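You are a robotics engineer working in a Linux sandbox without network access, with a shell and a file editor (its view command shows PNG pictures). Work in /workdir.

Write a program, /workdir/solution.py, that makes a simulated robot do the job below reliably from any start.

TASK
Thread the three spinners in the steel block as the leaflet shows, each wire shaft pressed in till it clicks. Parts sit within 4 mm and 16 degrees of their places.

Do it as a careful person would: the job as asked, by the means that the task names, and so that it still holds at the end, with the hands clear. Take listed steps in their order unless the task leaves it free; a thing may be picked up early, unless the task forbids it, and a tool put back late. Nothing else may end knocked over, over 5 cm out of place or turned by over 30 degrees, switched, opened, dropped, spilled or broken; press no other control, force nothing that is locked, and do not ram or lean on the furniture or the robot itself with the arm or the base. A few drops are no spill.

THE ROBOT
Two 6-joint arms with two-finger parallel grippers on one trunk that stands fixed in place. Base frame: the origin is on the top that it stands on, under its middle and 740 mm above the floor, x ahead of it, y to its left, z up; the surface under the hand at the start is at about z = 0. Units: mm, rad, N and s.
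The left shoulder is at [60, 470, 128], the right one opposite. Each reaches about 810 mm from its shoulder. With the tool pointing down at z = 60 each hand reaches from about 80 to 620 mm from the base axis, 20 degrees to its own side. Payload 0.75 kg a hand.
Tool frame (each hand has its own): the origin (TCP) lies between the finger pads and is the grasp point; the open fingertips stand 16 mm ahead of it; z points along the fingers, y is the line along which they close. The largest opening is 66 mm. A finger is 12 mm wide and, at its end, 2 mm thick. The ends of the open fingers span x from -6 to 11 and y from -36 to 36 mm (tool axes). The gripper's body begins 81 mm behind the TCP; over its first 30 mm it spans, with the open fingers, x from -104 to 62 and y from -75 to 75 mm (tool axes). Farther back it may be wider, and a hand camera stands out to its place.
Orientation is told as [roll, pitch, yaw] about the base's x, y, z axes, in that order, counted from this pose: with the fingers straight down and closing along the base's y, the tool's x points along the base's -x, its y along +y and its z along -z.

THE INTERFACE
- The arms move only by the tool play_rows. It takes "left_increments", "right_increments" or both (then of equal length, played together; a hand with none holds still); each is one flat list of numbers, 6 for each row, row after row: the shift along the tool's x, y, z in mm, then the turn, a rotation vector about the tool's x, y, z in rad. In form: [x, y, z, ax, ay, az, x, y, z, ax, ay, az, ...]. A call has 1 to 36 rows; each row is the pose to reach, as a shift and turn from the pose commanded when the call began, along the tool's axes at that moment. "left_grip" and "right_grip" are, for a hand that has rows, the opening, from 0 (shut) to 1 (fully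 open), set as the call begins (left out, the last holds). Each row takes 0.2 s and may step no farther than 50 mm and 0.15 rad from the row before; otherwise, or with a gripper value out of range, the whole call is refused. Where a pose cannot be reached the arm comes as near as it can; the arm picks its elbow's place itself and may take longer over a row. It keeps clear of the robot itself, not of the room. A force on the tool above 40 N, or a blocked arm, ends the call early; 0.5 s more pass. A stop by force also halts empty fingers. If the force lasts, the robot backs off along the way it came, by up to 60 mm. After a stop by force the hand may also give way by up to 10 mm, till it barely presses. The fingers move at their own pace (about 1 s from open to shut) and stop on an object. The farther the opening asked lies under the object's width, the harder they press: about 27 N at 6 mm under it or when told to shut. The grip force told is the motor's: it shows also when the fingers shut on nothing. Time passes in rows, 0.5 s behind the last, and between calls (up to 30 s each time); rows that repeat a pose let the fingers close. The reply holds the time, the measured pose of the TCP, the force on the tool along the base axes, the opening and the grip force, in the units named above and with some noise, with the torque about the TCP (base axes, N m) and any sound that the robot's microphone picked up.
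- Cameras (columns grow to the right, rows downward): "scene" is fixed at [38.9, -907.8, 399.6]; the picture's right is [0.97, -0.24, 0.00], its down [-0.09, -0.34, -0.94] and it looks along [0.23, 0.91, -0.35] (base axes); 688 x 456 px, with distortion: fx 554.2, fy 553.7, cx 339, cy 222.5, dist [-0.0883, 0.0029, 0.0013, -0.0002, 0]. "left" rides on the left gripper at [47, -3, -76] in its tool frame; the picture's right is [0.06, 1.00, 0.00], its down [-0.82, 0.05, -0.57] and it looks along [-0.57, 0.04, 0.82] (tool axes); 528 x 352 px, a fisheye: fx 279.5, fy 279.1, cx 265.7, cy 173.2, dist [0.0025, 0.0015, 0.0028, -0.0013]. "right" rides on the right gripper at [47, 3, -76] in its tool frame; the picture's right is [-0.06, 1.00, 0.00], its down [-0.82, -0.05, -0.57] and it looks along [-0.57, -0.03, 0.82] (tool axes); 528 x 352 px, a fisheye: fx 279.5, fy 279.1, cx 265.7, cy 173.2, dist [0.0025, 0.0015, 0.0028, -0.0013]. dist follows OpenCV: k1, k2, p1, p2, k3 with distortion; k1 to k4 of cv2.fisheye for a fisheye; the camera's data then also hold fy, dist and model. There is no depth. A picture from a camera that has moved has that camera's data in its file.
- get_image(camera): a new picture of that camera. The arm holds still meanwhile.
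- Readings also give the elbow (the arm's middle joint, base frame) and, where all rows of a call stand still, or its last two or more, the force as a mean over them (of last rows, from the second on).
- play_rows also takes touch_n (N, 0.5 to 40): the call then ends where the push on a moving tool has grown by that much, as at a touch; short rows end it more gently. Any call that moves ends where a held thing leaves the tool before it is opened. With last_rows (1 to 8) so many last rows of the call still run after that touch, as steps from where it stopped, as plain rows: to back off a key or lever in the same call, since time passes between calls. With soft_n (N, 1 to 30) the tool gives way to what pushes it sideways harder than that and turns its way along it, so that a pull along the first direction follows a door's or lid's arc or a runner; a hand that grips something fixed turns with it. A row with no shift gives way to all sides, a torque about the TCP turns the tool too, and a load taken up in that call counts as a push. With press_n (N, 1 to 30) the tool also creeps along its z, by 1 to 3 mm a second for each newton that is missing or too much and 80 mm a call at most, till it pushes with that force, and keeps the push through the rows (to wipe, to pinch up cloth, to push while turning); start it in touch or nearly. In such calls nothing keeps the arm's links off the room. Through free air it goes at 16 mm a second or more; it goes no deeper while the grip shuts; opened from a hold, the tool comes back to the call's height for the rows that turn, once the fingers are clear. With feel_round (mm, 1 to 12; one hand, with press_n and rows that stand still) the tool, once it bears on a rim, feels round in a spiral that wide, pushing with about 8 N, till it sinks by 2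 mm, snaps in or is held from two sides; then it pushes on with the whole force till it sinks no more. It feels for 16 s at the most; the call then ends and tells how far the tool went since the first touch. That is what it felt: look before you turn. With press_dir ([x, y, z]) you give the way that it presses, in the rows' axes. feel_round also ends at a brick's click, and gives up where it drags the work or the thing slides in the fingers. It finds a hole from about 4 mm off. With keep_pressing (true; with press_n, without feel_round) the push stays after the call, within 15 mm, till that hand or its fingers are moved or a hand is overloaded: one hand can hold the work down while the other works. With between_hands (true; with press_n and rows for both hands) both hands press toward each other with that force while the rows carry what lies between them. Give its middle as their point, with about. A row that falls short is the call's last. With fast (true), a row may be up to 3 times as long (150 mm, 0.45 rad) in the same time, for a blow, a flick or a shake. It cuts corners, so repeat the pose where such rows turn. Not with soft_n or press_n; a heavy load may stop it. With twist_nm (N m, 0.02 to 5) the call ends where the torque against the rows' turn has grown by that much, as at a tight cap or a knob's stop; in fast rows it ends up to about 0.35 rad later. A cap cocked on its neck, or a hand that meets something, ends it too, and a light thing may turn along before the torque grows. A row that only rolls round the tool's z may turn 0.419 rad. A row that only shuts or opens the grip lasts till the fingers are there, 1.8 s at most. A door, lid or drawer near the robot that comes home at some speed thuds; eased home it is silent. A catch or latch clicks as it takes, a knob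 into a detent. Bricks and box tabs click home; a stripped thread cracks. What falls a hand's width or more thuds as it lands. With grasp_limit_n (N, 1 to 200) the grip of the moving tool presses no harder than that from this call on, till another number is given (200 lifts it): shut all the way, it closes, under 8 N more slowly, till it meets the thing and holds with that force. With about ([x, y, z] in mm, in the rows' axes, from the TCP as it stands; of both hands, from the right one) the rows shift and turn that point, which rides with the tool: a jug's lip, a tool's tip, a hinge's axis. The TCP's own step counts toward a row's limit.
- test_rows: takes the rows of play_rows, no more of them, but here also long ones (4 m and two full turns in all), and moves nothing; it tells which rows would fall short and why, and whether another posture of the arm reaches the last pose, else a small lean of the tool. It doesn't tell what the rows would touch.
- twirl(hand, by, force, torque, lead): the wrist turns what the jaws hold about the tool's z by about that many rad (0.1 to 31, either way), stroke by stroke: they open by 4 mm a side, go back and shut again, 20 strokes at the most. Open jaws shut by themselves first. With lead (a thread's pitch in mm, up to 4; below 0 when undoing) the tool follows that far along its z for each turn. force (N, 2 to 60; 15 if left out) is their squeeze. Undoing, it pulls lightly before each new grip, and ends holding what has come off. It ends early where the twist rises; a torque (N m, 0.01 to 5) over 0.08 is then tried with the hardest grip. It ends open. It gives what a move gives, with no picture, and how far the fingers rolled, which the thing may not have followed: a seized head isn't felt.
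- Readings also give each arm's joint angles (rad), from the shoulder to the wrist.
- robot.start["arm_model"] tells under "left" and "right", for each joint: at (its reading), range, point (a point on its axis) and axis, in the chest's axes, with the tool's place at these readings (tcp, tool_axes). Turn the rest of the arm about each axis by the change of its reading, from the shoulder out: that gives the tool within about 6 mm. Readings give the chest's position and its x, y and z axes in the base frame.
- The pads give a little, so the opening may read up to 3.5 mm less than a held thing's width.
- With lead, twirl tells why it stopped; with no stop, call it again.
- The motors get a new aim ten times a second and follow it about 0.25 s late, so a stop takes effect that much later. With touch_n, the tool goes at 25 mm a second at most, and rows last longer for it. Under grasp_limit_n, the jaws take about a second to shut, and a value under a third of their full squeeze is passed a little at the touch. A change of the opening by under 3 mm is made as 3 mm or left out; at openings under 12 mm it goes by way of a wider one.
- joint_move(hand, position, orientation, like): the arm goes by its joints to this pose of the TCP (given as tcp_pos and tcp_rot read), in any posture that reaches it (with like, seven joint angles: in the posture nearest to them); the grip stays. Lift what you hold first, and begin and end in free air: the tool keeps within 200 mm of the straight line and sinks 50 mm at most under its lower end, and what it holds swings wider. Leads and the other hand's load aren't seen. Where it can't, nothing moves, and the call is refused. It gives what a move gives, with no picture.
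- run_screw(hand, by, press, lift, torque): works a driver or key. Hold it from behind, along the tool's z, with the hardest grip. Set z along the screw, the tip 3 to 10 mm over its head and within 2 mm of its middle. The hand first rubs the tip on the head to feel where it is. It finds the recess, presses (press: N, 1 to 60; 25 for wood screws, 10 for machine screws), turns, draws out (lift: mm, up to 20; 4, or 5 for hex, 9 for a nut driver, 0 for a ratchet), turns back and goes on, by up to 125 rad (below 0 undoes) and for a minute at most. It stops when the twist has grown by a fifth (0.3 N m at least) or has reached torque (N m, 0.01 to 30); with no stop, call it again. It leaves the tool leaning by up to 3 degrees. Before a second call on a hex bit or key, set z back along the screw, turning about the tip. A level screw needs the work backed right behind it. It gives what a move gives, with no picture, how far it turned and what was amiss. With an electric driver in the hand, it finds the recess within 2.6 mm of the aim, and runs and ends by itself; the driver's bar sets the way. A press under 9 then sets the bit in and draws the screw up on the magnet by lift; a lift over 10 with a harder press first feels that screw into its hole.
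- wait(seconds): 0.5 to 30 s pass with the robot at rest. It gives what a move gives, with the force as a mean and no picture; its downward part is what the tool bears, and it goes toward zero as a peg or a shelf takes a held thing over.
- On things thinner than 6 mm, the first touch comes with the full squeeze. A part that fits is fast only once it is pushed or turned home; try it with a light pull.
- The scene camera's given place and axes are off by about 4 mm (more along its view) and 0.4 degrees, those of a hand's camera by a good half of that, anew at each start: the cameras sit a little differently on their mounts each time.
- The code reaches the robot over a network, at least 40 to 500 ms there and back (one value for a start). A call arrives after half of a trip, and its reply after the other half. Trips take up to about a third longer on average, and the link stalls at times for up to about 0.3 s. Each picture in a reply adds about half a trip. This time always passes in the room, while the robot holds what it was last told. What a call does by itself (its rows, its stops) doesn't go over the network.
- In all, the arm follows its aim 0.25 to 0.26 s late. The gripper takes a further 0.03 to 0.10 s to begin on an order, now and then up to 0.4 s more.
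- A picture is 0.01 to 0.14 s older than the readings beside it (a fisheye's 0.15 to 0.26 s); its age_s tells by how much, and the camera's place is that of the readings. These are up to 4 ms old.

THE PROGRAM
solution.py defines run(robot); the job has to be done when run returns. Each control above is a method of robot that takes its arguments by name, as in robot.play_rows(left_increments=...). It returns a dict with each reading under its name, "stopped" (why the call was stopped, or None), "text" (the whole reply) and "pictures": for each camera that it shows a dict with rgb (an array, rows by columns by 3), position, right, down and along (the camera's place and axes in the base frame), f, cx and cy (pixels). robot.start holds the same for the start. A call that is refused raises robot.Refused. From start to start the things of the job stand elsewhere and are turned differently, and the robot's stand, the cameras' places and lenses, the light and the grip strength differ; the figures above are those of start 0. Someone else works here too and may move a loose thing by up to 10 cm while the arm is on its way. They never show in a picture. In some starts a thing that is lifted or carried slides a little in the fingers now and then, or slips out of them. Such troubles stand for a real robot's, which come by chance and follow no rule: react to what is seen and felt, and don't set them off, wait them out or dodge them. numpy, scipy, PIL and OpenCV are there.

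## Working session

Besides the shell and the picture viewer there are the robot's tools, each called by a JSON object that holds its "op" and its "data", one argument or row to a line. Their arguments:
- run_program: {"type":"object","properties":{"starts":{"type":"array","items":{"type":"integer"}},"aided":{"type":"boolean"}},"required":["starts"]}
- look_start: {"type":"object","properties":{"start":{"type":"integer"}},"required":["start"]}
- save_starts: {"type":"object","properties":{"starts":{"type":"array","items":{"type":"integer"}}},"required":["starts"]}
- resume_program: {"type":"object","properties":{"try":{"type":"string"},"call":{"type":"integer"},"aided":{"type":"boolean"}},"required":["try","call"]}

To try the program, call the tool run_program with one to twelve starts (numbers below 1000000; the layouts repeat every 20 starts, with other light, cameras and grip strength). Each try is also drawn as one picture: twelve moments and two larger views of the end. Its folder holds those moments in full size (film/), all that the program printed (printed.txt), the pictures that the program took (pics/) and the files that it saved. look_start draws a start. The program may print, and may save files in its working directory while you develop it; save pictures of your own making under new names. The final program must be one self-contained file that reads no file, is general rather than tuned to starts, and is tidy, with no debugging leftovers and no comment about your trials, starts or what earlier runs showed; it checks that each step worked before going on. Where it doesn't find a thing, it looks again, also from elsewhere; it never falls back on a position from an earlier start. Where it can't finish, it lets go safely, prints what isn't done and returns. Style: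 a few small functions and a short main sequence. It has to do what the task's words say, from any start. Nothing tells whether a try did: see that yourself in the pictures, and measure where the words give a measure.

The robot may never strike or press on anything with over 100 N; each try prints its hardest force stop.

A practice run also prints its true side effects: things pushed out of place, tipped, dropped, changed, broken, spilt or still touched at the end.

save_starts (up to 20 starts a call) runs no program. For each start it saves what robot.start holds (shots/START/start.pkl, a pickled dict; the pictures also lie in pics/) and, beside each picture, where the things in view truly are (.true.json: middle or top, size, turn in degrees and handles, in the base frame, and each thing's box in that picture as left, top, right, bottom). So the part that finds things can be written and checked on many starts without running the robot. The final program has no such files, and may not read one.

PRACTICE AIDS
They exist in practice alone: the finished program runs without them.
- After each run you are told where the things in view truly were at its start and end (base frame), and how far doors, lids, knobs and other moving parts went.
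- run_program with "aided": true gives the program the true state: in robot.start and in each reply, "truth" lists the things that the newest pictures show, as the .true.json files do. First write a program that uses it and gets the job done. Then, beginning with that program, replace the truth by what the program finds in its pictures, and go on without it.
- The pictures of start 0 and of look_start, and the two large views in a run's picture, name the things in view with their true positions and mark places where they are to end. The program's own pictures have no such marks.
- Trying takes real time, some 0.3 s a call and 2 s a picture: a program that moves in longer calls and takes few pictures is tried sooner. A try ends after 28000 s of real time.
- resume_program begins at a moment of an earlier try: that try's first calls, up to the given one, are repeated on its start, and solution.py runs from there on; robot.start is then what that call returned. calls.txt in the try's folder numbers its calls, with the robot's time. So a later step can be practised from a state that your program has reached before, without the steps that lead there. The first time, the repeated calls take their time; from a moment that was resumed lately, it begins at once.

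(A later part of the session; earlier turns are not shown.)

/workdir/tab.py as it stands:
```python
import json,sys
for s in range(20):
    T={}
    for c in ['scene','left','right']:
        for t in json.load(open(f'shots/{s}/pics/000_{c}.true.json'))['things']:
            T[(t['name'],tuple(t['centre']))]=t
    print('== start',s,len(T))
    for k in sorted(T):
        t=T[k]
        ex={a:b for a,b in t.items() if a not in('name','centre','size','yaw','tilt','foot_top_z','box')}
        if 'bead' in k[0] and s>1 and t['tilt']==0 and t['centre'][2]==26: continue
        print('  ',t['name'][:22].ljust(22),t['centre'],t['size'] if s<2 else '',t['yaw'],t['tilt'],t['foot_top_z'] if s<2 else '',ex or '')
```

{"op": "run_program", "data": {
  "starts": [0],
  "aided": true
}}

```text
start 0: the program ran to its end; ended at 24 s after 24 calls; force stops 0; side effects: none; picture: runs/003_start0/film.png
truly, at the start (base frame, mm): steel threading block middle [308.0, 65.0, 11.0], turned 4.0 degrees; spinner skirt middle [263.0, 113.0, 23.0], turned -125.0 degrees; brass bullet weight middle [359.0, 159.0, 25.0], turned 41.0 degrees; spinner bead middle [259.0, -414.0, 26.0], turned -72.0 degrees; spinner bead middle [231.0, -326.0, 26.0], turned -72.0 degrees; spinner blade middle [451.0, -315.0, 8.0], turned 40.0 degrees; spinner bead middle [288.0, -332.0, 26.0], turned -72.0 degrees; spinner skirt middle [321.0, 261.0, 36.0], turned -170.0 degrees; brass bullet weight middle [415.0, 126.0, 7.0], turned 12.0 degrees; spinner bead middle [302.0, -376.0, 26.0], turned -72.0 degrees; spinner blade middle [382.0, -240.0, 17.0], turned 29.0 degrees; spinner bead middle [217.0, -282.0, 26.0], turned -72.0 degrees; spinner skirt middle [352.0, 349.0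, 36.0], turned 129.0 degrees; brass bullet weight middle [461.0, 239.0, 13.0], turned 157.0 degrees; spinner bead middle [274.0, -289.0, 26.0], turned -72.0 degrees; spinner blade middle [362.0, -445.0, 5.0], turned 117.0 degrees
truly, at the end (base frame, mm): steel threading block middle [308.0, 65.0, 11.0], turned 4.0 degrees; spinner skirt middle [263.0, 113.0, 23.0], turned -125.0 degrees; brass bullet weight middle [359.0, 159.0, 25.0], turned 41.0 degrees; spinner bead middle [236.0, -429.0, 26.0], turned -81.0 degrees; spinner bead middle [222.0, -339.0, 26.0], turned -82.0 degrees; spinner blade middle [451.0, -315.0, 8.0], turned 40.0 degrees; spinner bead middle [277.0, -353.0, 26.0], turned -81.0 degrees; spinner skirt middle [321.0, 261.0, 36.0], turned -170.0 degrees; brass bullet weight middle [415.0, 126.0, 7.0], turned 12.0 degrees; spinner bead middle [284.0, -399.0, 26.0], turned -82.0 degrees; spinner blade middle [385.0, -276.0, 17.0], turned 21.0 degrees; spinner bead middle [215.0, -293.0, 26.0], turned -82.0 degrees; spinner skirt middle [352.0, 349.0, 36.0], turned 129.0 degrees; brass bullet weight middle [461.0, 239.0, 13.0], turned 157.0 degrees; spinner bead middle [270.0, -308.0, 26.0], turned -82.0 degrees; spinner blade middle [363.0, -453.0, 5.0], turned 119.0 degrees
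3.8]), array([-0.5 , -0.18,  0.15]))
(array([ 4.9, 96.6, -3.9]), array([-0.4 , -0.09, -0.05]))
(array([ 0.7, 97.1, -2.8]), array([-0.26,  0.71,  0.4 ]))
(array([-0.3, 99.7,  2.1]), array([-0.68, -1.01,  0.4 ]))
[{'name': 'steel threading block', 'centre': [308.0, 65.0, 11.0], 'size': [260.0, 60.0, 22.0], 'yaw': 4.0, 'tilt': 0, 'foot_top_z': [0.0, 22.0]}, {'name': 'spinner skirt', 'centre': [263.0, 113.0, 23.0], 'size': [32.0, 32.0, 48.0], 'yaw': -125.0, 'tilt': 71, 'foot_top_z': [-4.0, 49.0]}, {'name': 'brass bullet weight', 'centre': [359.0, 159.0, 25.0], 'size': [14.0, 14.0, 26.0], 'yaw': 41.0, 'tilt': 0, 'foot_top_z': [12.0, 38.0]}, {'name': 'spinner bead', 'centre': [236.0, -429.0, 26.0], 'size': [13.0, 13.0, 12.0], 'yaw': -81.0, 'tilt': 0, 'foot_top_z': [20.0, 32.0]}, {'name': 'spinner bead', 'centre': [222.0, -339.0, 26.0], 'size': [13.0, 13.0, 12.0], 'yaw': -82.0, 'tilt': 0, 'foot_top_z': [20.0, 32.0]}, {'name': 'spinner blade', 'centre': [451.0, -315.0, 8.0], 'size': [32.0, 33.0, 44.0], 'yaw': 40.0, 'tilt': 120, 'foot_top_z': [-17.0, 33.0]}, {'name': 'spinner bead', 'centre': [277.0, -353.0, 26.0], 'size': [13.0, 13.0, 12.0], 'yaw': -81.0, 'tilt': 0, 'foot_top_z': [20.0, 32.0]}, {'name': 'spinner skirt', 'centre': [321.0, 261.0, 36.0], 'size': [32.0, 32.0, 48.0], 'yaw': -170.0, 'tilt': 0, 'foot_top_z': [12.0, 60.0]}, {'name': 'brass bullet weight', 'centre': [415.0, 126.0, 7.0], 'size': [14.0, 14.0, 26.0], 'yaw': 12.0, 'tilt': 90, 'foot_top_z': [-3.0, 17.0]}, {'name': 'spinner bead', 'centre': [284.0, -399.0, 26.0], 'size': [13.0, 13.0, 12.0], 'yaw': -82.0, 'tilt': 0, 'foot_top_z': [20.0, 32.0]}, {'name': 'spinner blade', 'centre': [385.0, -276.0, 17.0], 'size': [32.0, 33.0, 44.0], 'yaw': 21.0, 'tilt': 45, 'foot_top_z': [-11.0, 44.0]}, {'name': 'spinner bead', 'centre':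 [215.0, -293.0, 26.0], 'size': [13.0, 13.0, 12.0], 'yaw': -82.0, 'tilt': 0, 'foot_top_z': [20.0, 32.0]}, {'name': 'spinner skirt', 'centre': [352.0, 349.0, 36.0], 'size': [32.0, 32.0, 48.0], 'yaw': 129.0, 'tilt': 0, 'foot_top_z': [12.0, 60.0]}, {'name': 'brass bullet weight', 'centre': [461.0, 239.0, 13.0], 'size': [14.0, 14.0, 26.0], 'yaw': 157.0, 'tilt': 0, 'foot_top_z': [0.0, 26.0]}, {'name': 'spinner bead', 'centre': [270.0, -308.0, 26.0], 'size': [13.0, 13.0, 12.0], 'yaw': -82.0, 'tilt': 0, 'foot_top_z': [20.0, 32.0]}, {'name': 'spinner blade', 'centre': [363.0, -453.0, 5.0], 'size': [32.0, 33.0, 44.0], 'yaw': 119.0, 'tilt': 49, 'foot_top_z': [-25.0, 36.0]}]
18.831840753555298
```

```bash
cd /workdir; ls runs/003_start0 runs/003_start0/*/; cut -c1-600 runs/003_start0/printed.txt; cut -c1-200 runs/003_start0/calls.txt
```

```text
runs/003_start0:
a0.pkl
a1.pkl
a2.pkl
a3.pkl
b0.pkl
b1.pkl
b2.pkl
b3.pkl
b4.pkl
b5.pkl
b6.pkl
c0.pkl
calls.txt
film
film.png
pics
printed.txt
solution.py

runs/003_start0/film/:
00_0s.png
01_0s.png
02_5s.png
03_5s.png
04_11s.png
05_11s.png
06_19s.png
07_19s.png
08_24s.png
09_24s.png
10_24s.png
11_24s.png

runs/003_start0/pics/:
000_left.json
000_left.png
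000_right.json
000_right.png
000_scene.json
000_scene.png
002_right.json
002_right.png
004_right.json
004_right.png
007_right.json
007_right.png
009_right.json
009_right.png
013_left.json
013_left.png
015_left.json
015_left.png
017_left.json
017_left.png
019_left.json
019_left.png
022_left.json
022_left.png
024_left.json
024_left.png
026_left.json
026_left.png
027_scene.json
027_scene.png
t: 1.8
left_tcp_pos: [331.7, 122.2, 219.0]
left_tcp_rot: [0.005, 0.009, -0.004]
left_force: [1.1, -1.2, 2.1]
left_moment: [0.23, 0.09, 0.01]
left_opening: 65.9
left_gripper_force: 0.0
left_joint angles: [0.906, 0.295, 0.0, 1.206, 0.005, 1.651, 0.902]
left_elbow: [149.0, 357.0, 398.1]
right_tcp_pos: [252.6, -297.9, 199.1]
right_tcp_rot: [-0.004, 0.011, -0.002]
right_force: [8.7, 7.9, 5.6]
right_moment: [-0.28, 0.17, -0.03]
right_opening: 65.9
right_gripper_force: 0.1
right_joint angles: [0.726, -0.319, 0.0, 2.0, 0.005, 1.473, 0.726]
right_elbow: [32.0, -495.2, 432.0]
right joints allow a turn about the tool's z of: [2.269, -3.665]
chest position: [-0.1, -0.0, 128.1]
chest axes: [[1.0, 0.0, 0.0], [0.0, 1.0, 0.0], [0.0, 0.0, 1.0]] dict_keys(['stopped', 'text', 't', 'left_tcp_pos', 'left_tcp_rot', 'left_force', 'left_moment', 'left_opening', 'left_gripper_force', 'left_joint angles', 'left_elbow', 'right_tcp_pos', 'right_tcp_rot', 'right_force', 'right_moment', 'right_opening', 'right_gripper_force', 'right_joint angles', 'right_elbow', "right joints allow a turn about the tool's z of", 'chest position', 'chest axes', 'truth', 'pictures']) [] (array([ 2.6,  2.1, -0.9]), array([-0.23,  0.63, -0.11])) 0.6508224010467529
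taken 1.322357177734375
(array([-4. ,  0.3,  3.3]), array([ 0.49, -0.4 , -0.  ]))
(array([-4.5, -1.3,  0.6]), array([ 0.75, -0.  , -0.16]))
(array([ 1.9,  4.9, -4.5]), array([1.18, 1.23, 0.18]))
(array([-2.2,  3.6,  4.5]), array([-0.11,  0.71,  0.12]))
(array([-2.4,  0.7,  4.8]), array([-0.61, -0.53,  0.06]))
(array([-0.8, 19.7,  4.1]), array([-0.39, -0.18,  0.18]))
(array([-0.7, 99.2,  3.8]), array([-0.5 , -0.18,  0.15]))
(array([ 4.9, 96.6, -3.9]), array([-0.4 , -0.09, -0.05]))
(array([ 0.7, 97.1, -2.8]), array([-0.26,  0.71,  0.4 ]))
(array([-0.3, 99.7,  2.1]), array([-0.68, -1.01,  0.4 ]))
[{'name': 'steel threading block', 'centre': [308.0, 65.0, 11.0], 'size': [260.0, 60.0, 22.0], 'yaw': 4.0, 'tilt': 0, 'foot_top_z': [0.0, 22.0]}, {'name': 'spinner skirt', 'centre': [263.0, 113.0, 23.0], 'size': [32.0, 32.0, 48.0], 'yaw': -125.0, 'tilt': 71, 'foot_top_z': [-4.0, 49.0]}, {'name': 'brass bullet weight', 'centre': [359.0, 159.0, 25.0], 'size': [14.0, 14.0, 26.0], 'yaw': 41.0, 'tilt': 0, 'foot_top_z': [12.0, 38.0]}, {'name': 'spinner bead', 'centre': [236.0, -429.0, 26.0], 'size': [13.0, 13.0, 12.0], 'yaw': -81.0, 'tilt': 0, 'foot_top_z': [20.0, 32.0]}, {'name': 'spinner bead', 'c
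18.831840753555298
1 1.8 s play_rows
2 2.0 s get_image
3 3.7 s play_rows
4 3.9 s get_image
5 5.5 s play_rows
6 5.7 s get_image
7 7.5 s play_rows
8 7.7 s get_image
9 9.8 s play_rows
10 11.3 s play_rows
11 11.5 s get_image
12 12.9 s play_rows
13 13.2 s get_image
14 14.7 s play_rows
15 14.9 s get_image
16 15.9 s play_rows
17 16.1 s get_image
18 19.4 s play_rows
19 19.6 s get_image
20 21.4 s play_rows
21 21.6 s get_image
22 23.4 s play_rows
23 23.6 s get_image
24 24.0 s get_image
```

View /workdir/runs/003_start0/film.png

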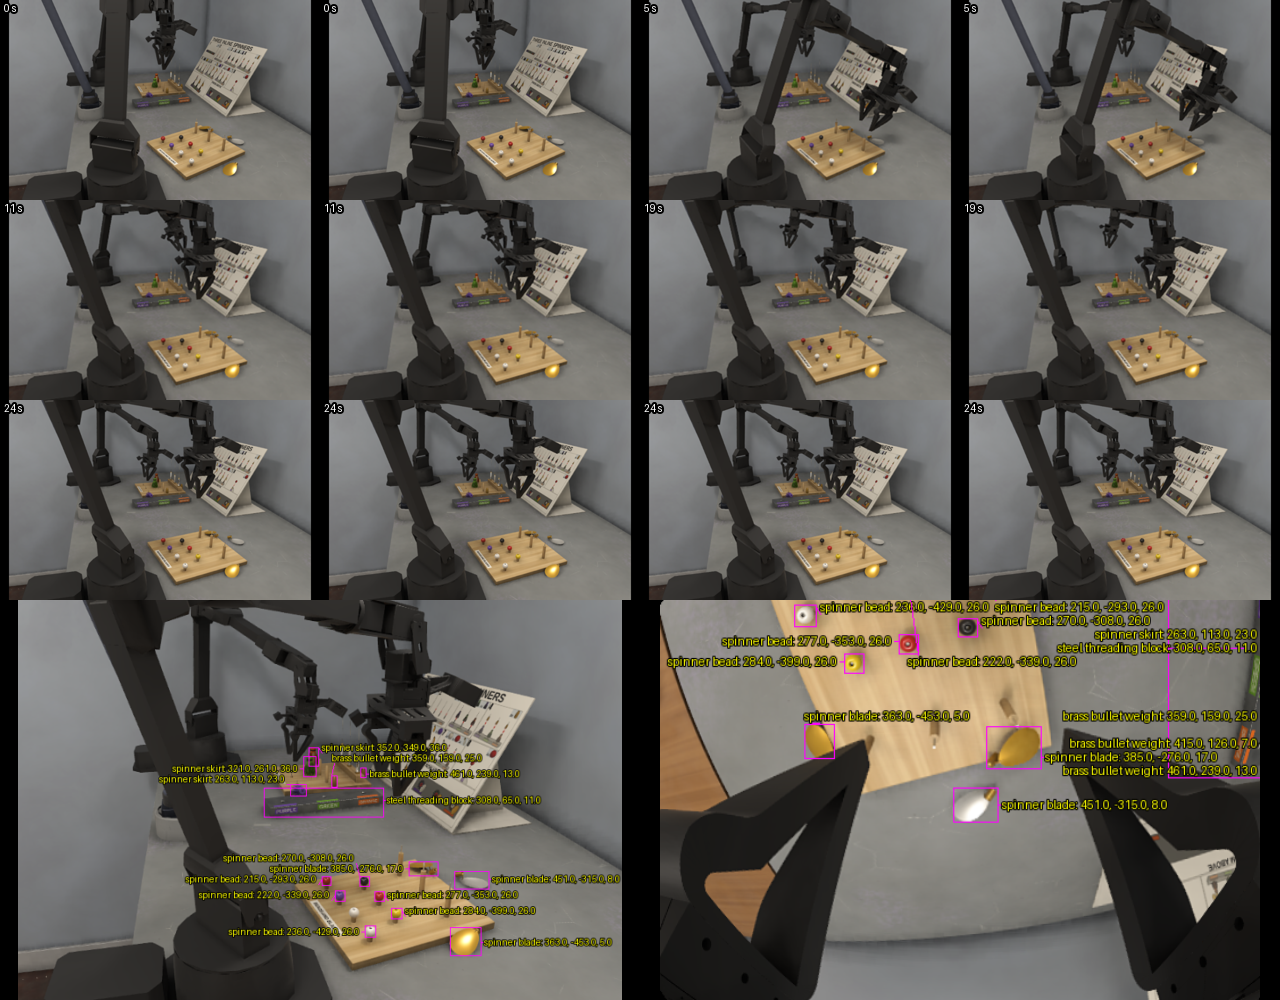

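```bash
cd /workdir; cat > dev/mont.py <<'E'
import cv2,sys,numpy as np
def mont(files,out,cols=2,scale=1.5,crop=None,interp=cv2.INTER_CUBIC):
    ims=[]
    for f in files:
        im=cv2.imread(f) if isinstance(f,str) else f
        if crop: im=im[crop[1]:crop[3],crop[0]:crop[2]]
        im=cv2.resize(im,None,fx=scale,fy=scale,interpolation=interp)
        if isinstance(f,str): cv2.putText(im,f.split('/')[-1][:-4],(3,14),0,0.5,(0,255,255),1)
        ims.append(im)
    h=max(i.shape[0] for i in ims); w=max(i.shape[1] for i in ims)
    ims=[cv2.copyMakeBorder(i,0,h-i.shape[0],0,w-i.shape[1],0) for i in ims]
    while len(ims)%cols: ims.append(np.zeros_like(ims[0]))
    cv2.imwrite(out,np.vstack([np.hstack(ims[i:i+cols]) for i in range(0,len(ims),cols)]))
if __name__=='__main__':
    import argparse
    a=argparse.ArgumentParser(); a.add_argument('files',nargs='+'); a.add_argument('-o',default='/workdir/pics/m.png'); a.add_argument('-c',type=int,default=2); a.add_argument('-s',type=float,default=1.5); a.add_argument('-r',default=None)
    a=a.parse_args(); mont(a.files,a.o,a.c,a.s,[int(x) for x in a.r.split(',')] if a.r else None)
E
P=runs/003_start0/pics; python3 dev/mont.py $P/00[2479]_right.png -o pics/m1.png; python3 dev/mont.py $P/01[3579]_left.png -o pics/m2.png;  python3 dev/mont.py $P/02[246]_left.png -o pics/m3.png
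```

```text
(no output)
```

View /workdir/pics/m1.png

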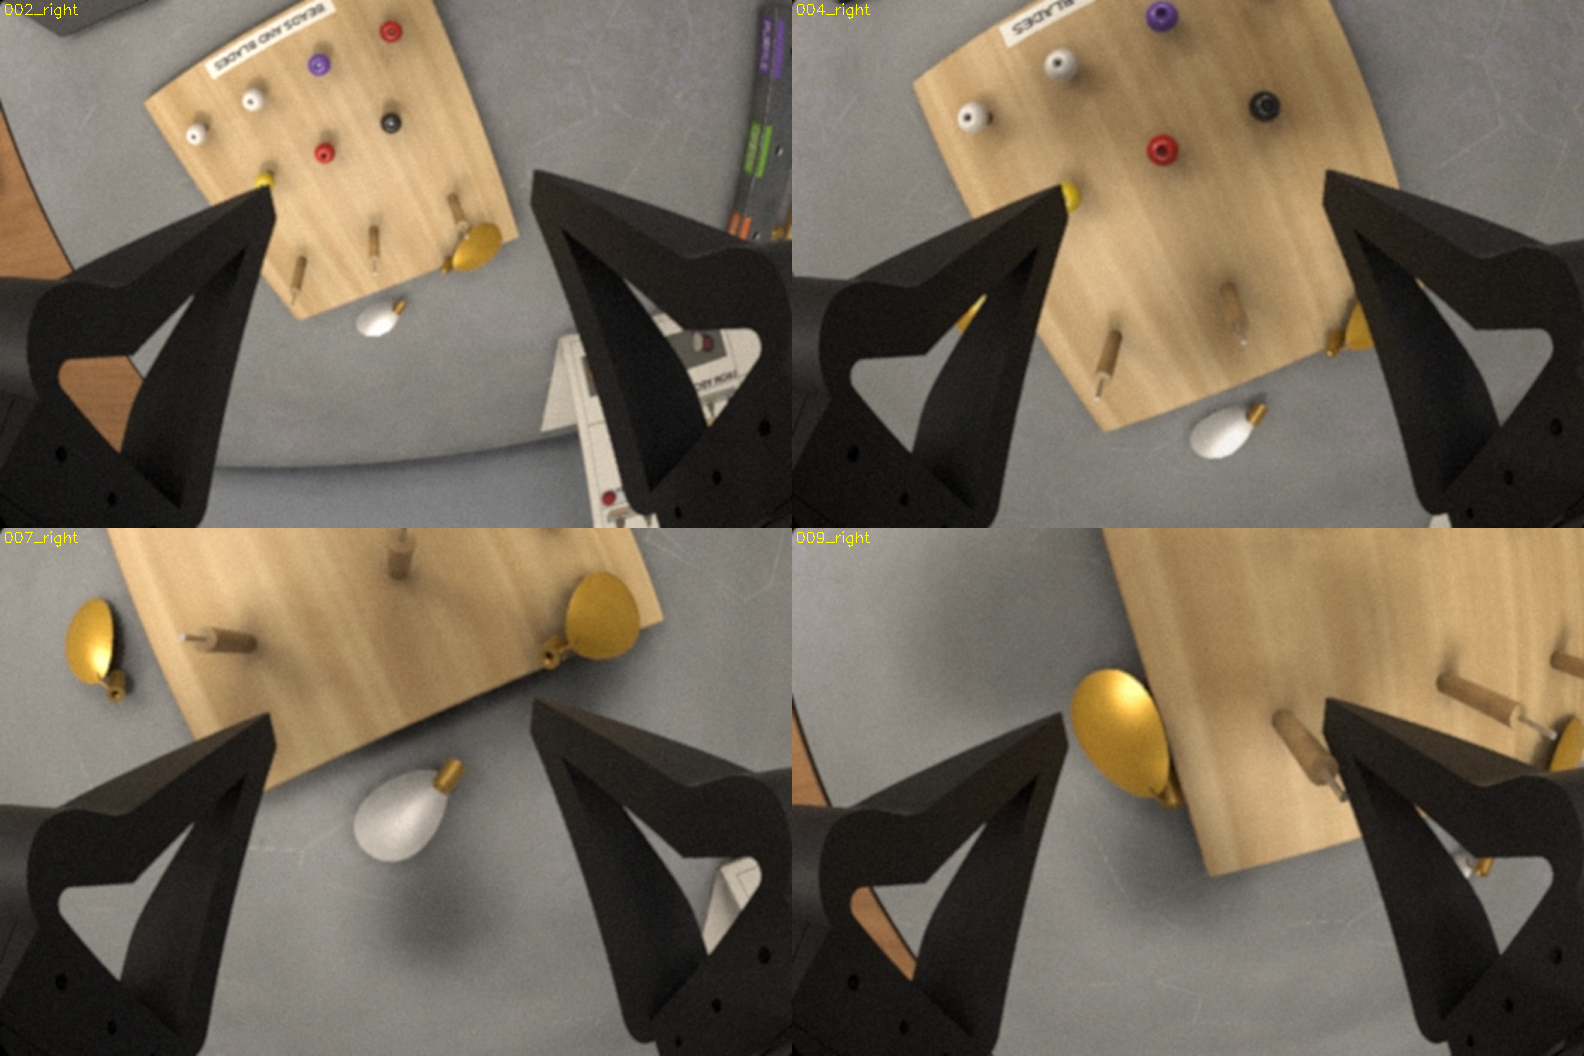

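View /workdir/pics/m2.png

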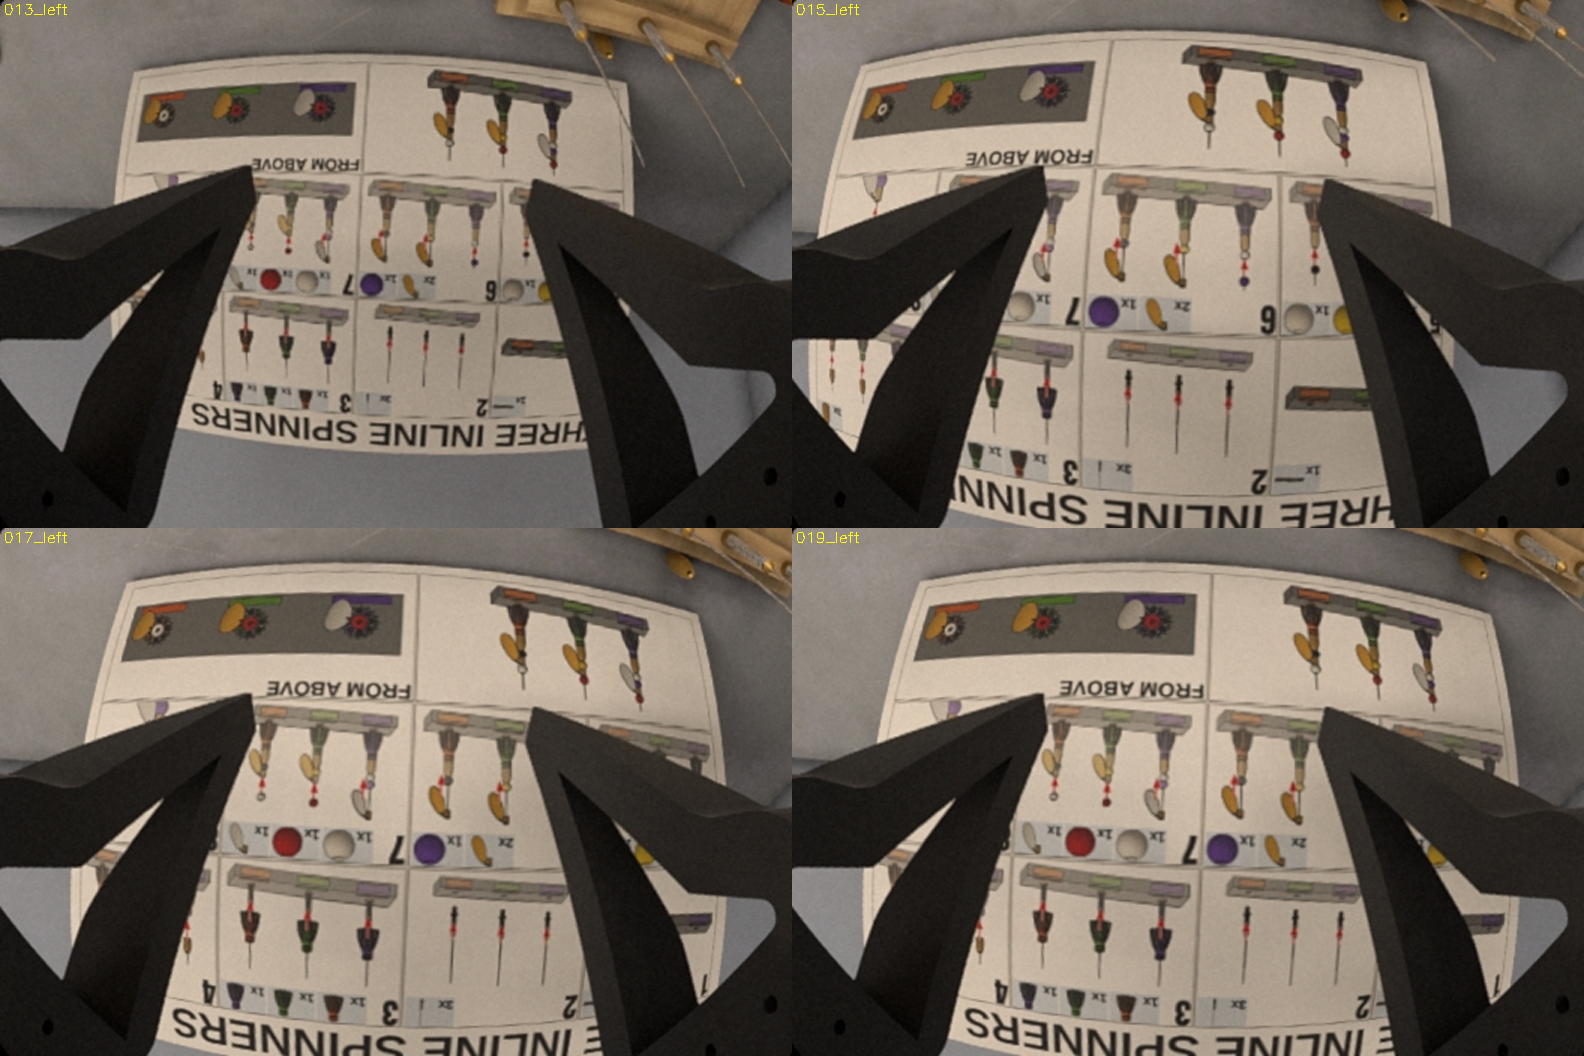

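View /workdir/pics/m3.png

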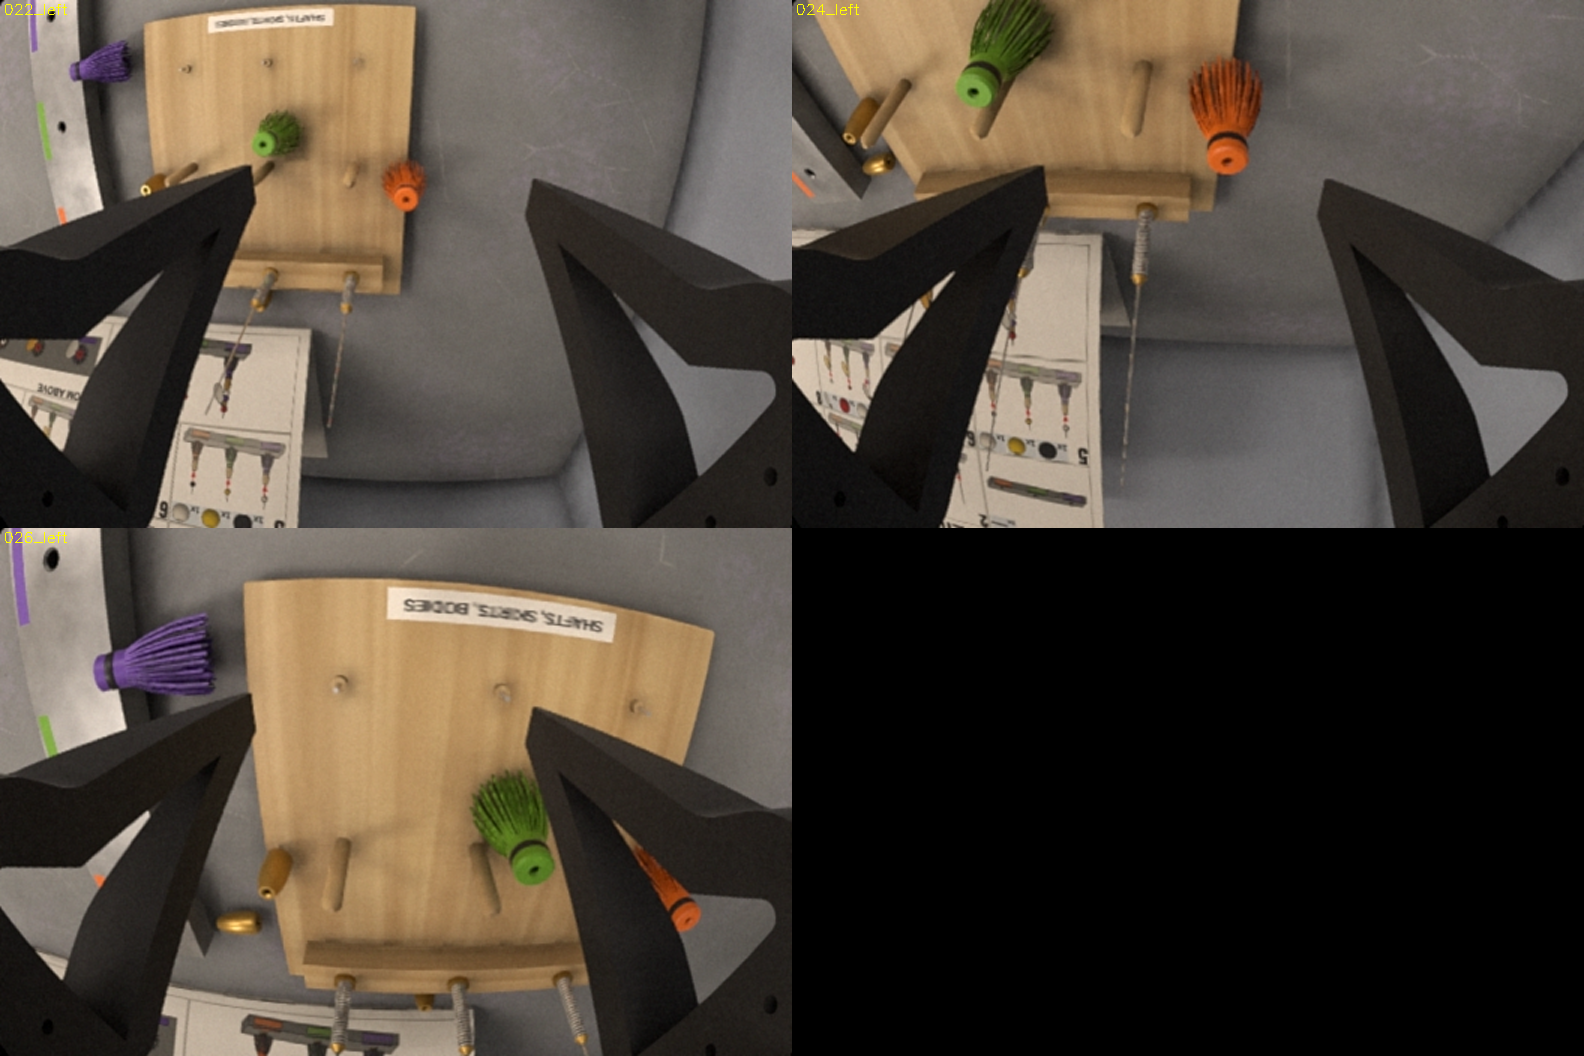

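```bash
cd /workdir; python3 tab.py | tail -n +151; python3 dev/mont.py $(for s in 2 3 4 5 6 7 8 9 10; do echo shots/$s/pics/000_scene.png; done) -c 3 -s 1.1 -r 130,60,660,456 -o pics/m1.png;  python3 dev/mont.py $(for s in 11 12 13 14 15 16 17 18 19; do echo shots/$s/pics/000_scene.png; done) -c 3 -s 1.1 -r 130,60,660,456 -o pics/m2.png
```

```text
   spinner blade          [410.0, -198.0, 6.0]  -171.0 55  
   spinner skirt          [222.0, 285.0, 36.0]  -79.0 0  
   spinner skirt          [225.0, 375.0, 36.0]  -24.0 0  
   spinner skirt          [282.0, 263.0, 36.0]  156.0 0  
   steel threading block  [281.0, 22.0, 11.0]  123.0 0  
== start 13 16
   brass bullet weight    [268.0, 319.0, 25.0]  30.0 0  
   brass bullet weight    [311.0, 271.0, 25.0]  -5.0 0  
   brass bullet weight    [393.0, 349.0, 25.0]  165.0 0  
   spinner blade          [299.0, -235.0, 17.0]  -134.0 45  
   spinner blade          [307.0, -82.0, 15.0]  -48.0 57  
   spinner blade          [419.0, -164.0, 5.0]  109.0 45  
   spinner skirt          [322.0, 398.0, 36.0]  -79.0 0  
   spinner skirt          [358.0, 306.0, 41.0]  -81.0 0  
   spinner skirt          [385.0, 98.0, 12.0]  56.0 102  
   steel threading block  [340.0, 44.0, 11.0]  -23.0 0  
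== start 14 16
   brass bullet weight    [331.0, 377.0, 7.0]  18.0 90  
   brass bullet weight    [334.0, 162.0, 25.0]  63.0 0  
   brass bullet weight    [436.0, 186.0, 25.0]  -107.0 0  
   spinner blade          [358.0, -329.0, 17.0]  -174.0 45  
   spinner blade          [358.0, -171.0, 9.0]  108.0 60  
   spinner blade          [466.0, -210.0, 5.0]  116.0 45  
   spinner skirt          [322.0, 240.0, 36.0]  104.0 0  
   spinner skirt          [418.0, 287.0, 36.0]  25.0 0  
   spinner skirt          [421.0, 418.0, 12.0]  -40.0 102  
   steel threading block  [304.0, -25.0, 11.0]  165.0 0  
== start 15 16
   brass bullet weight    [333.0, 312.0, 25.0]  48.0 0  
   brass bullet weight    [351.0, 149.0, 13.0]  148.0 0  
   brass bullet weight    [429.0, 354.0, 25.0]  166.0 0  
   spinner blade          [235.0, -166.0, 9.0]  170.0 60  
   spinner blade          [415.0, -227.0, 17.0]  154.0 45  
   spinner blade          [450.0, -173.0, 5.0]  65.0 45  
   spinner skirt          [304.0, 186.0, 38.0]  -38.0 8  
   spinner skirt          [358.0, 257.0, 41.0]  -88.0 0  
   spinner skirt          [381.0, 203.0, 36.0]  -59.0 0  
   steel threading block  [346.0, 19.0, 11.0]  146.0 0  
== start 16 16
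   brass bullet weight    [295.0, 173.0, 30.0]  -172.0 0  
   brass bullet weight    [295.0, 280.0, 25.0]  19.0 0  
   brass bullet weight    [384.0, 353.0, 7.0]  -178.0 90  
   spinner blade          [273.0, -393.0, 9.0]  2.0 60  
   spinner blade          [337.0, -358.0, 11.0]  -172.0 30  
   spinner blade          [431.0, -269.0, 11.0]  -93.0 30  
   spinner skirt          [318.0, 400.0, 12.0]  -35.0 102  
   spinner skirt          [346.0, 231.0, 36.0]  0.0 0  
   spinner skirt          [372.0, 172.0, 41.0]  -89.0 0  
   steel threading block  [289.0, -59.0, 11.0]  178.0 0  
== start 17 16
   brass bullet weight    [264.0, 209.0, 25.0]  -110.0 0  
   brass bullet weight    [268.0, 146.0, 25.0]  27.0 0  
   brass bullet weight    [280.0, 292.0, 25.0]  127.0 0  
   spinner blade          [139.0, -165.0, 5.0]  -33.0 45  
   spinner blade          [302.0, -167.0, 17.0]  -43.0 46  
   spinner blade          [444.0, -301.0, 8.0]  -42.0 120  
   spinner skirt          [265.0, 412.0, 12.0]  12.0 102  
   spinner skirt          [352.0, 311.0, 36.0]  -105.0 0  
   spinner skirt          [354.0, 225.0, 36.0]  -149.0 0  
   steel threading block  [344.0, -17.0, 11.0]  14.0 0  
== start 18 16
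   brass bullet weight    [219.0, 193.0, 25.0]  -171.0 0  
   brass bullet weight    [256.0, 165.0, 7.0]  -11.0 90  
   brass bullet weight    [391.0, 157.0, 25.0]  -158.0 0  
   spinner blade          [327.0, -375.0, 12.0]  -166.0 31  
   spinner blade          [345.0, -184.0, 12.0]  24.0 33  
   spinner blade          [460.0, -438.0, 8.0]  120.0 120  
   spinner skirt          [248.0, 281.0, 36.0]  -14.0 0  
   spinner skirt          [332.0, 307.0, 36.0]  -66.0 0  
   spinner skirt          [341.0, 165.0, 36.0]  -26.0 0  
   steel threading block  [365.0, -14.0, 11.0]  -115.0 0  
== start 19 16
   brass bullet weight    [229.0, 285.0, 25.0]  -153.0 0  
   brass bullet weight    [305.0, 356.0, 13.0]  137.0 0  
   brass bullet weight    [306.0, 268.0, 25.0]  99.0 0  
   spinner blade          [234.0, -406.0, 5.0]  -18.0 45  
   spinner blade          [300.0, -345.0, 17.0]  -47.0 45  
   spinner blade          [338.0, -151.0, 9.0]  179.0 60  
   spinner skirt          [252.0, 331.0, 36.0]  167.0 0  
   spinner skirt          [287.0, 217.0, 36.0]  -13.0 0  
   spinner skirt          [352.0, 302.0, 36.0]  -14.0 0  
   steel threading block  [258.0, 12.0, 11.0]  -43.0 0  
```

View /workdir/pics/m1.png

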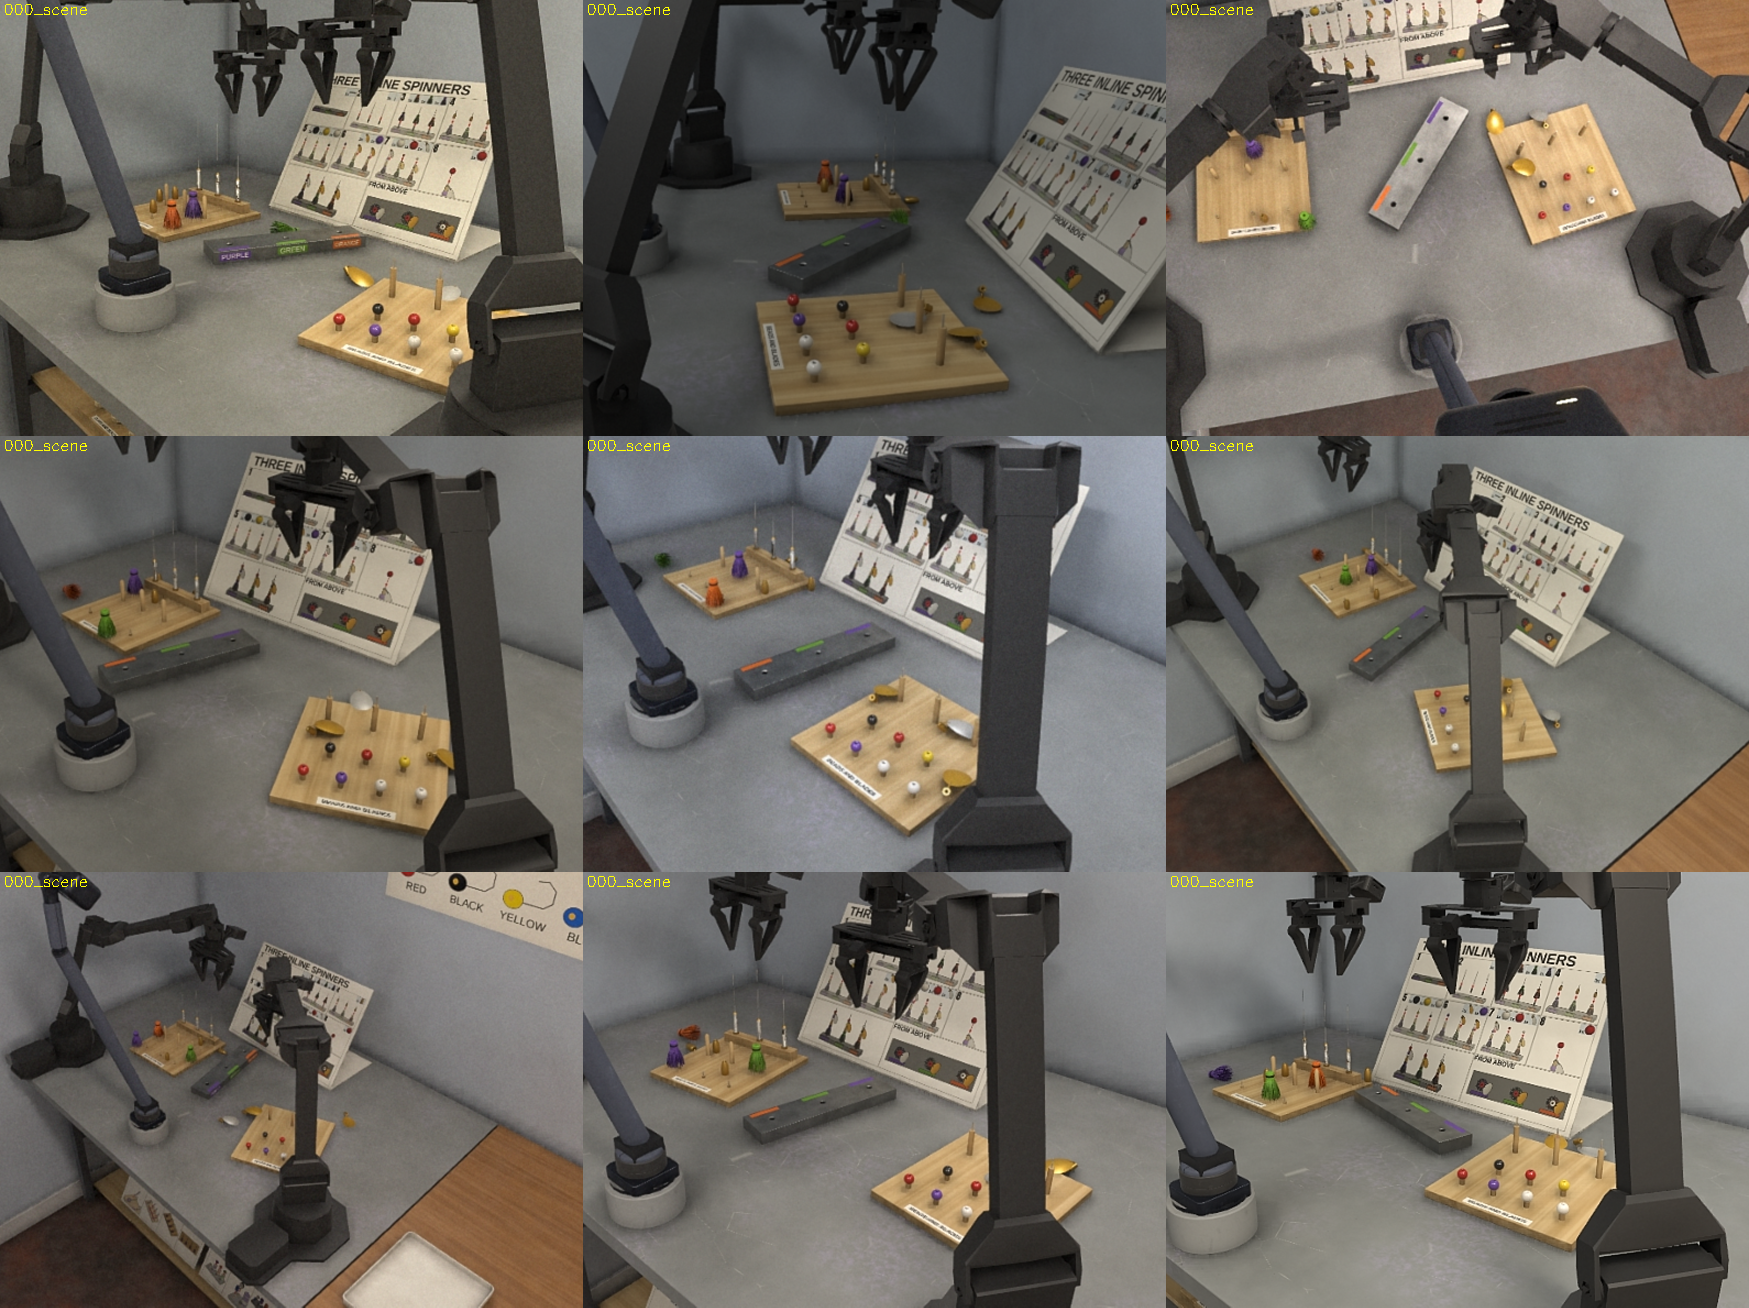

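View /workdir/pics/m2.png

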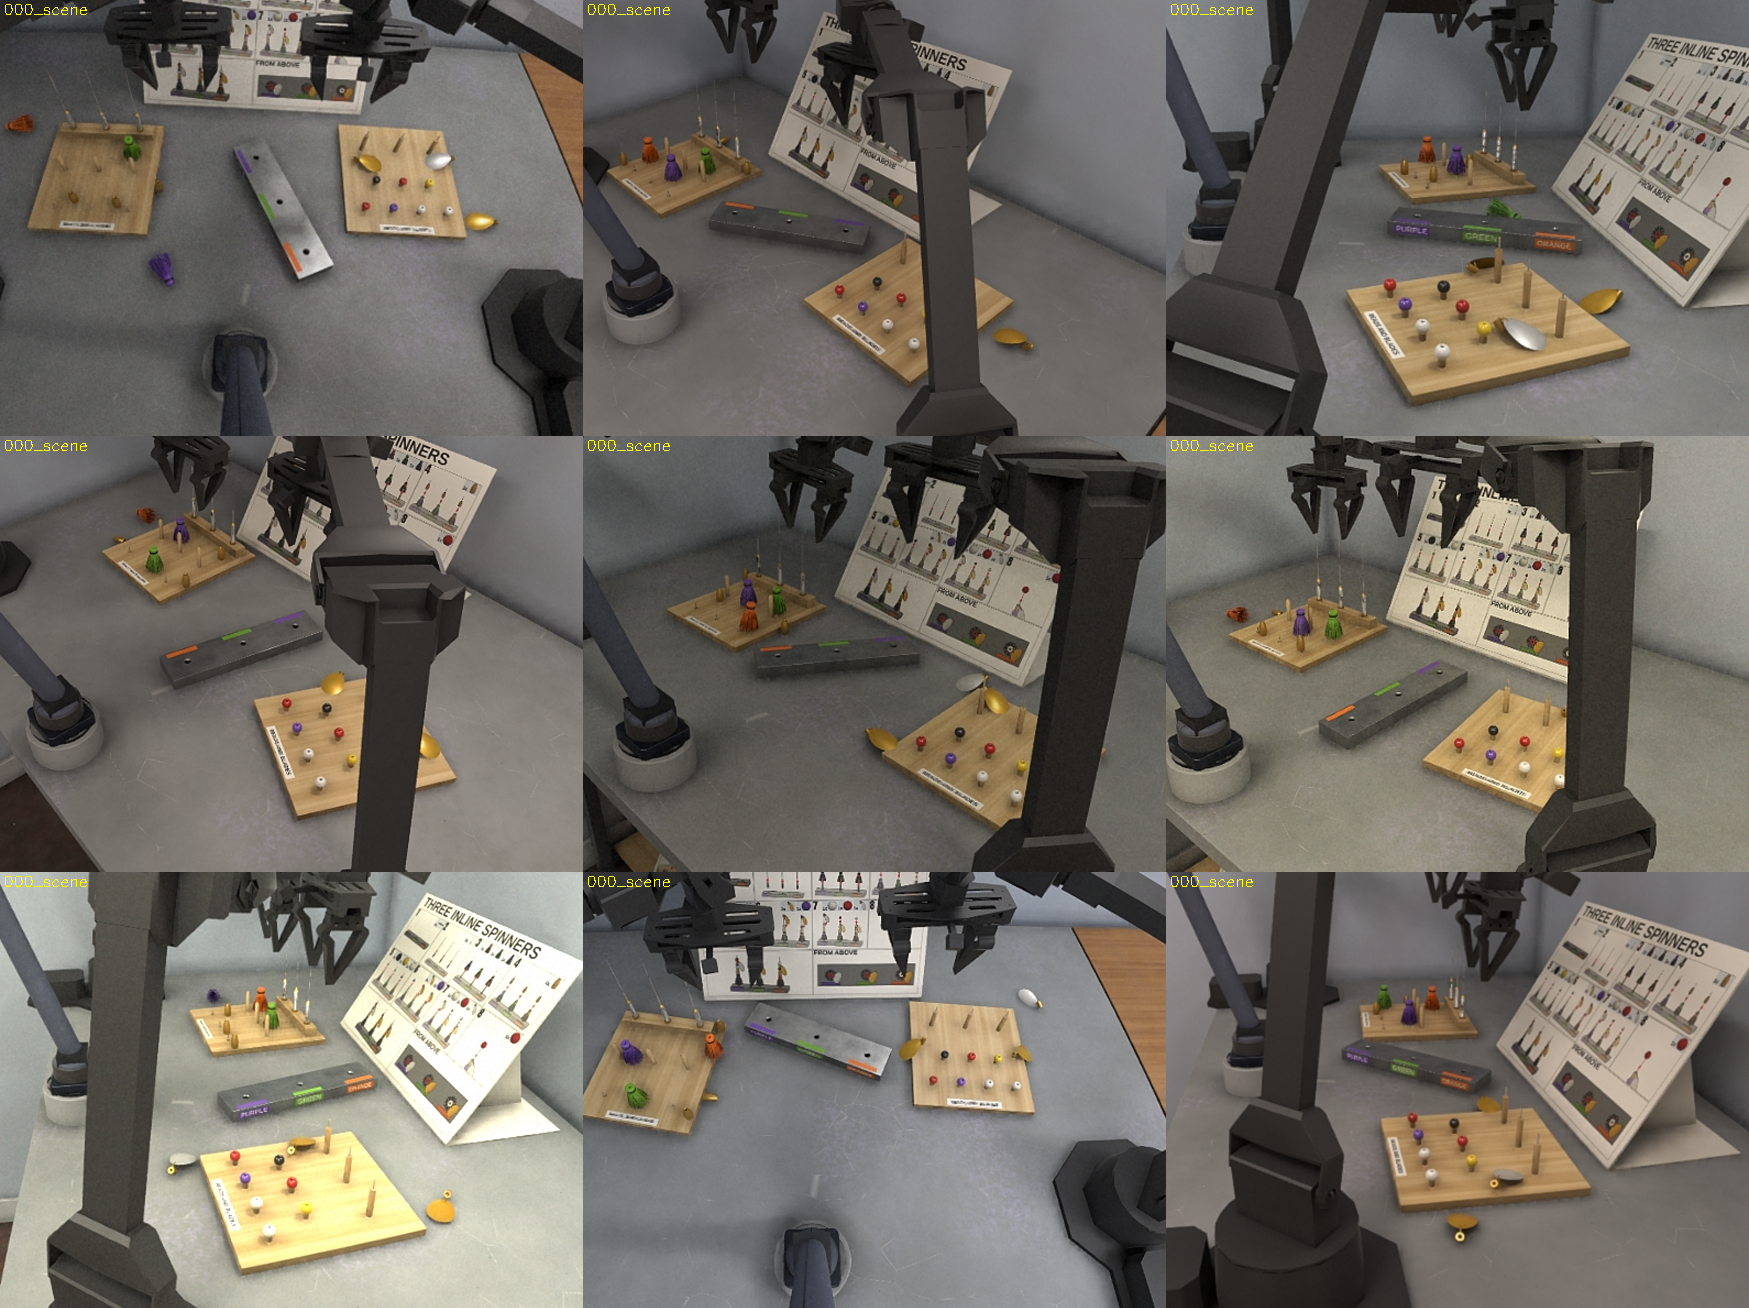

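{"op": "save_starts", "data": {
  "starts": [20,21,22,23,40,41,1000,1001]
}}

```text
shots/20: start.pkl, pics/000_scene.true.json, pics/000_right.true.json, pics/000_left.true.json
shots/21: start.pkl, pics/000_scene.true.json, pics/000_right.true.json, pics/000_left.true.json
shots/22: start.pkl, pics/000_scene.true.json, pics/000_right.true.json, pics/000_left.true.json
shots/23: start.pkl, pics/000_scene.true.json, pics/000_right.true.json, pics/000_left.true.json
shots/40: start.pkl, pics/000_scene.true.json, pics/000_right.true.json, pics/000_left.true.json
shots/41: start.pkl, pics/000_scene.true.json, pics/000_right.true.json, pics/000_left.true.json
shots/1000: start.pkl, pics/000_scene.true.json, pics/000_right.true.json, pics/000_left.true.json
shots/1001: start.pkl, pics/000_scene.true.json, pics/000_right.true.json, pics/000_left.true.json
```

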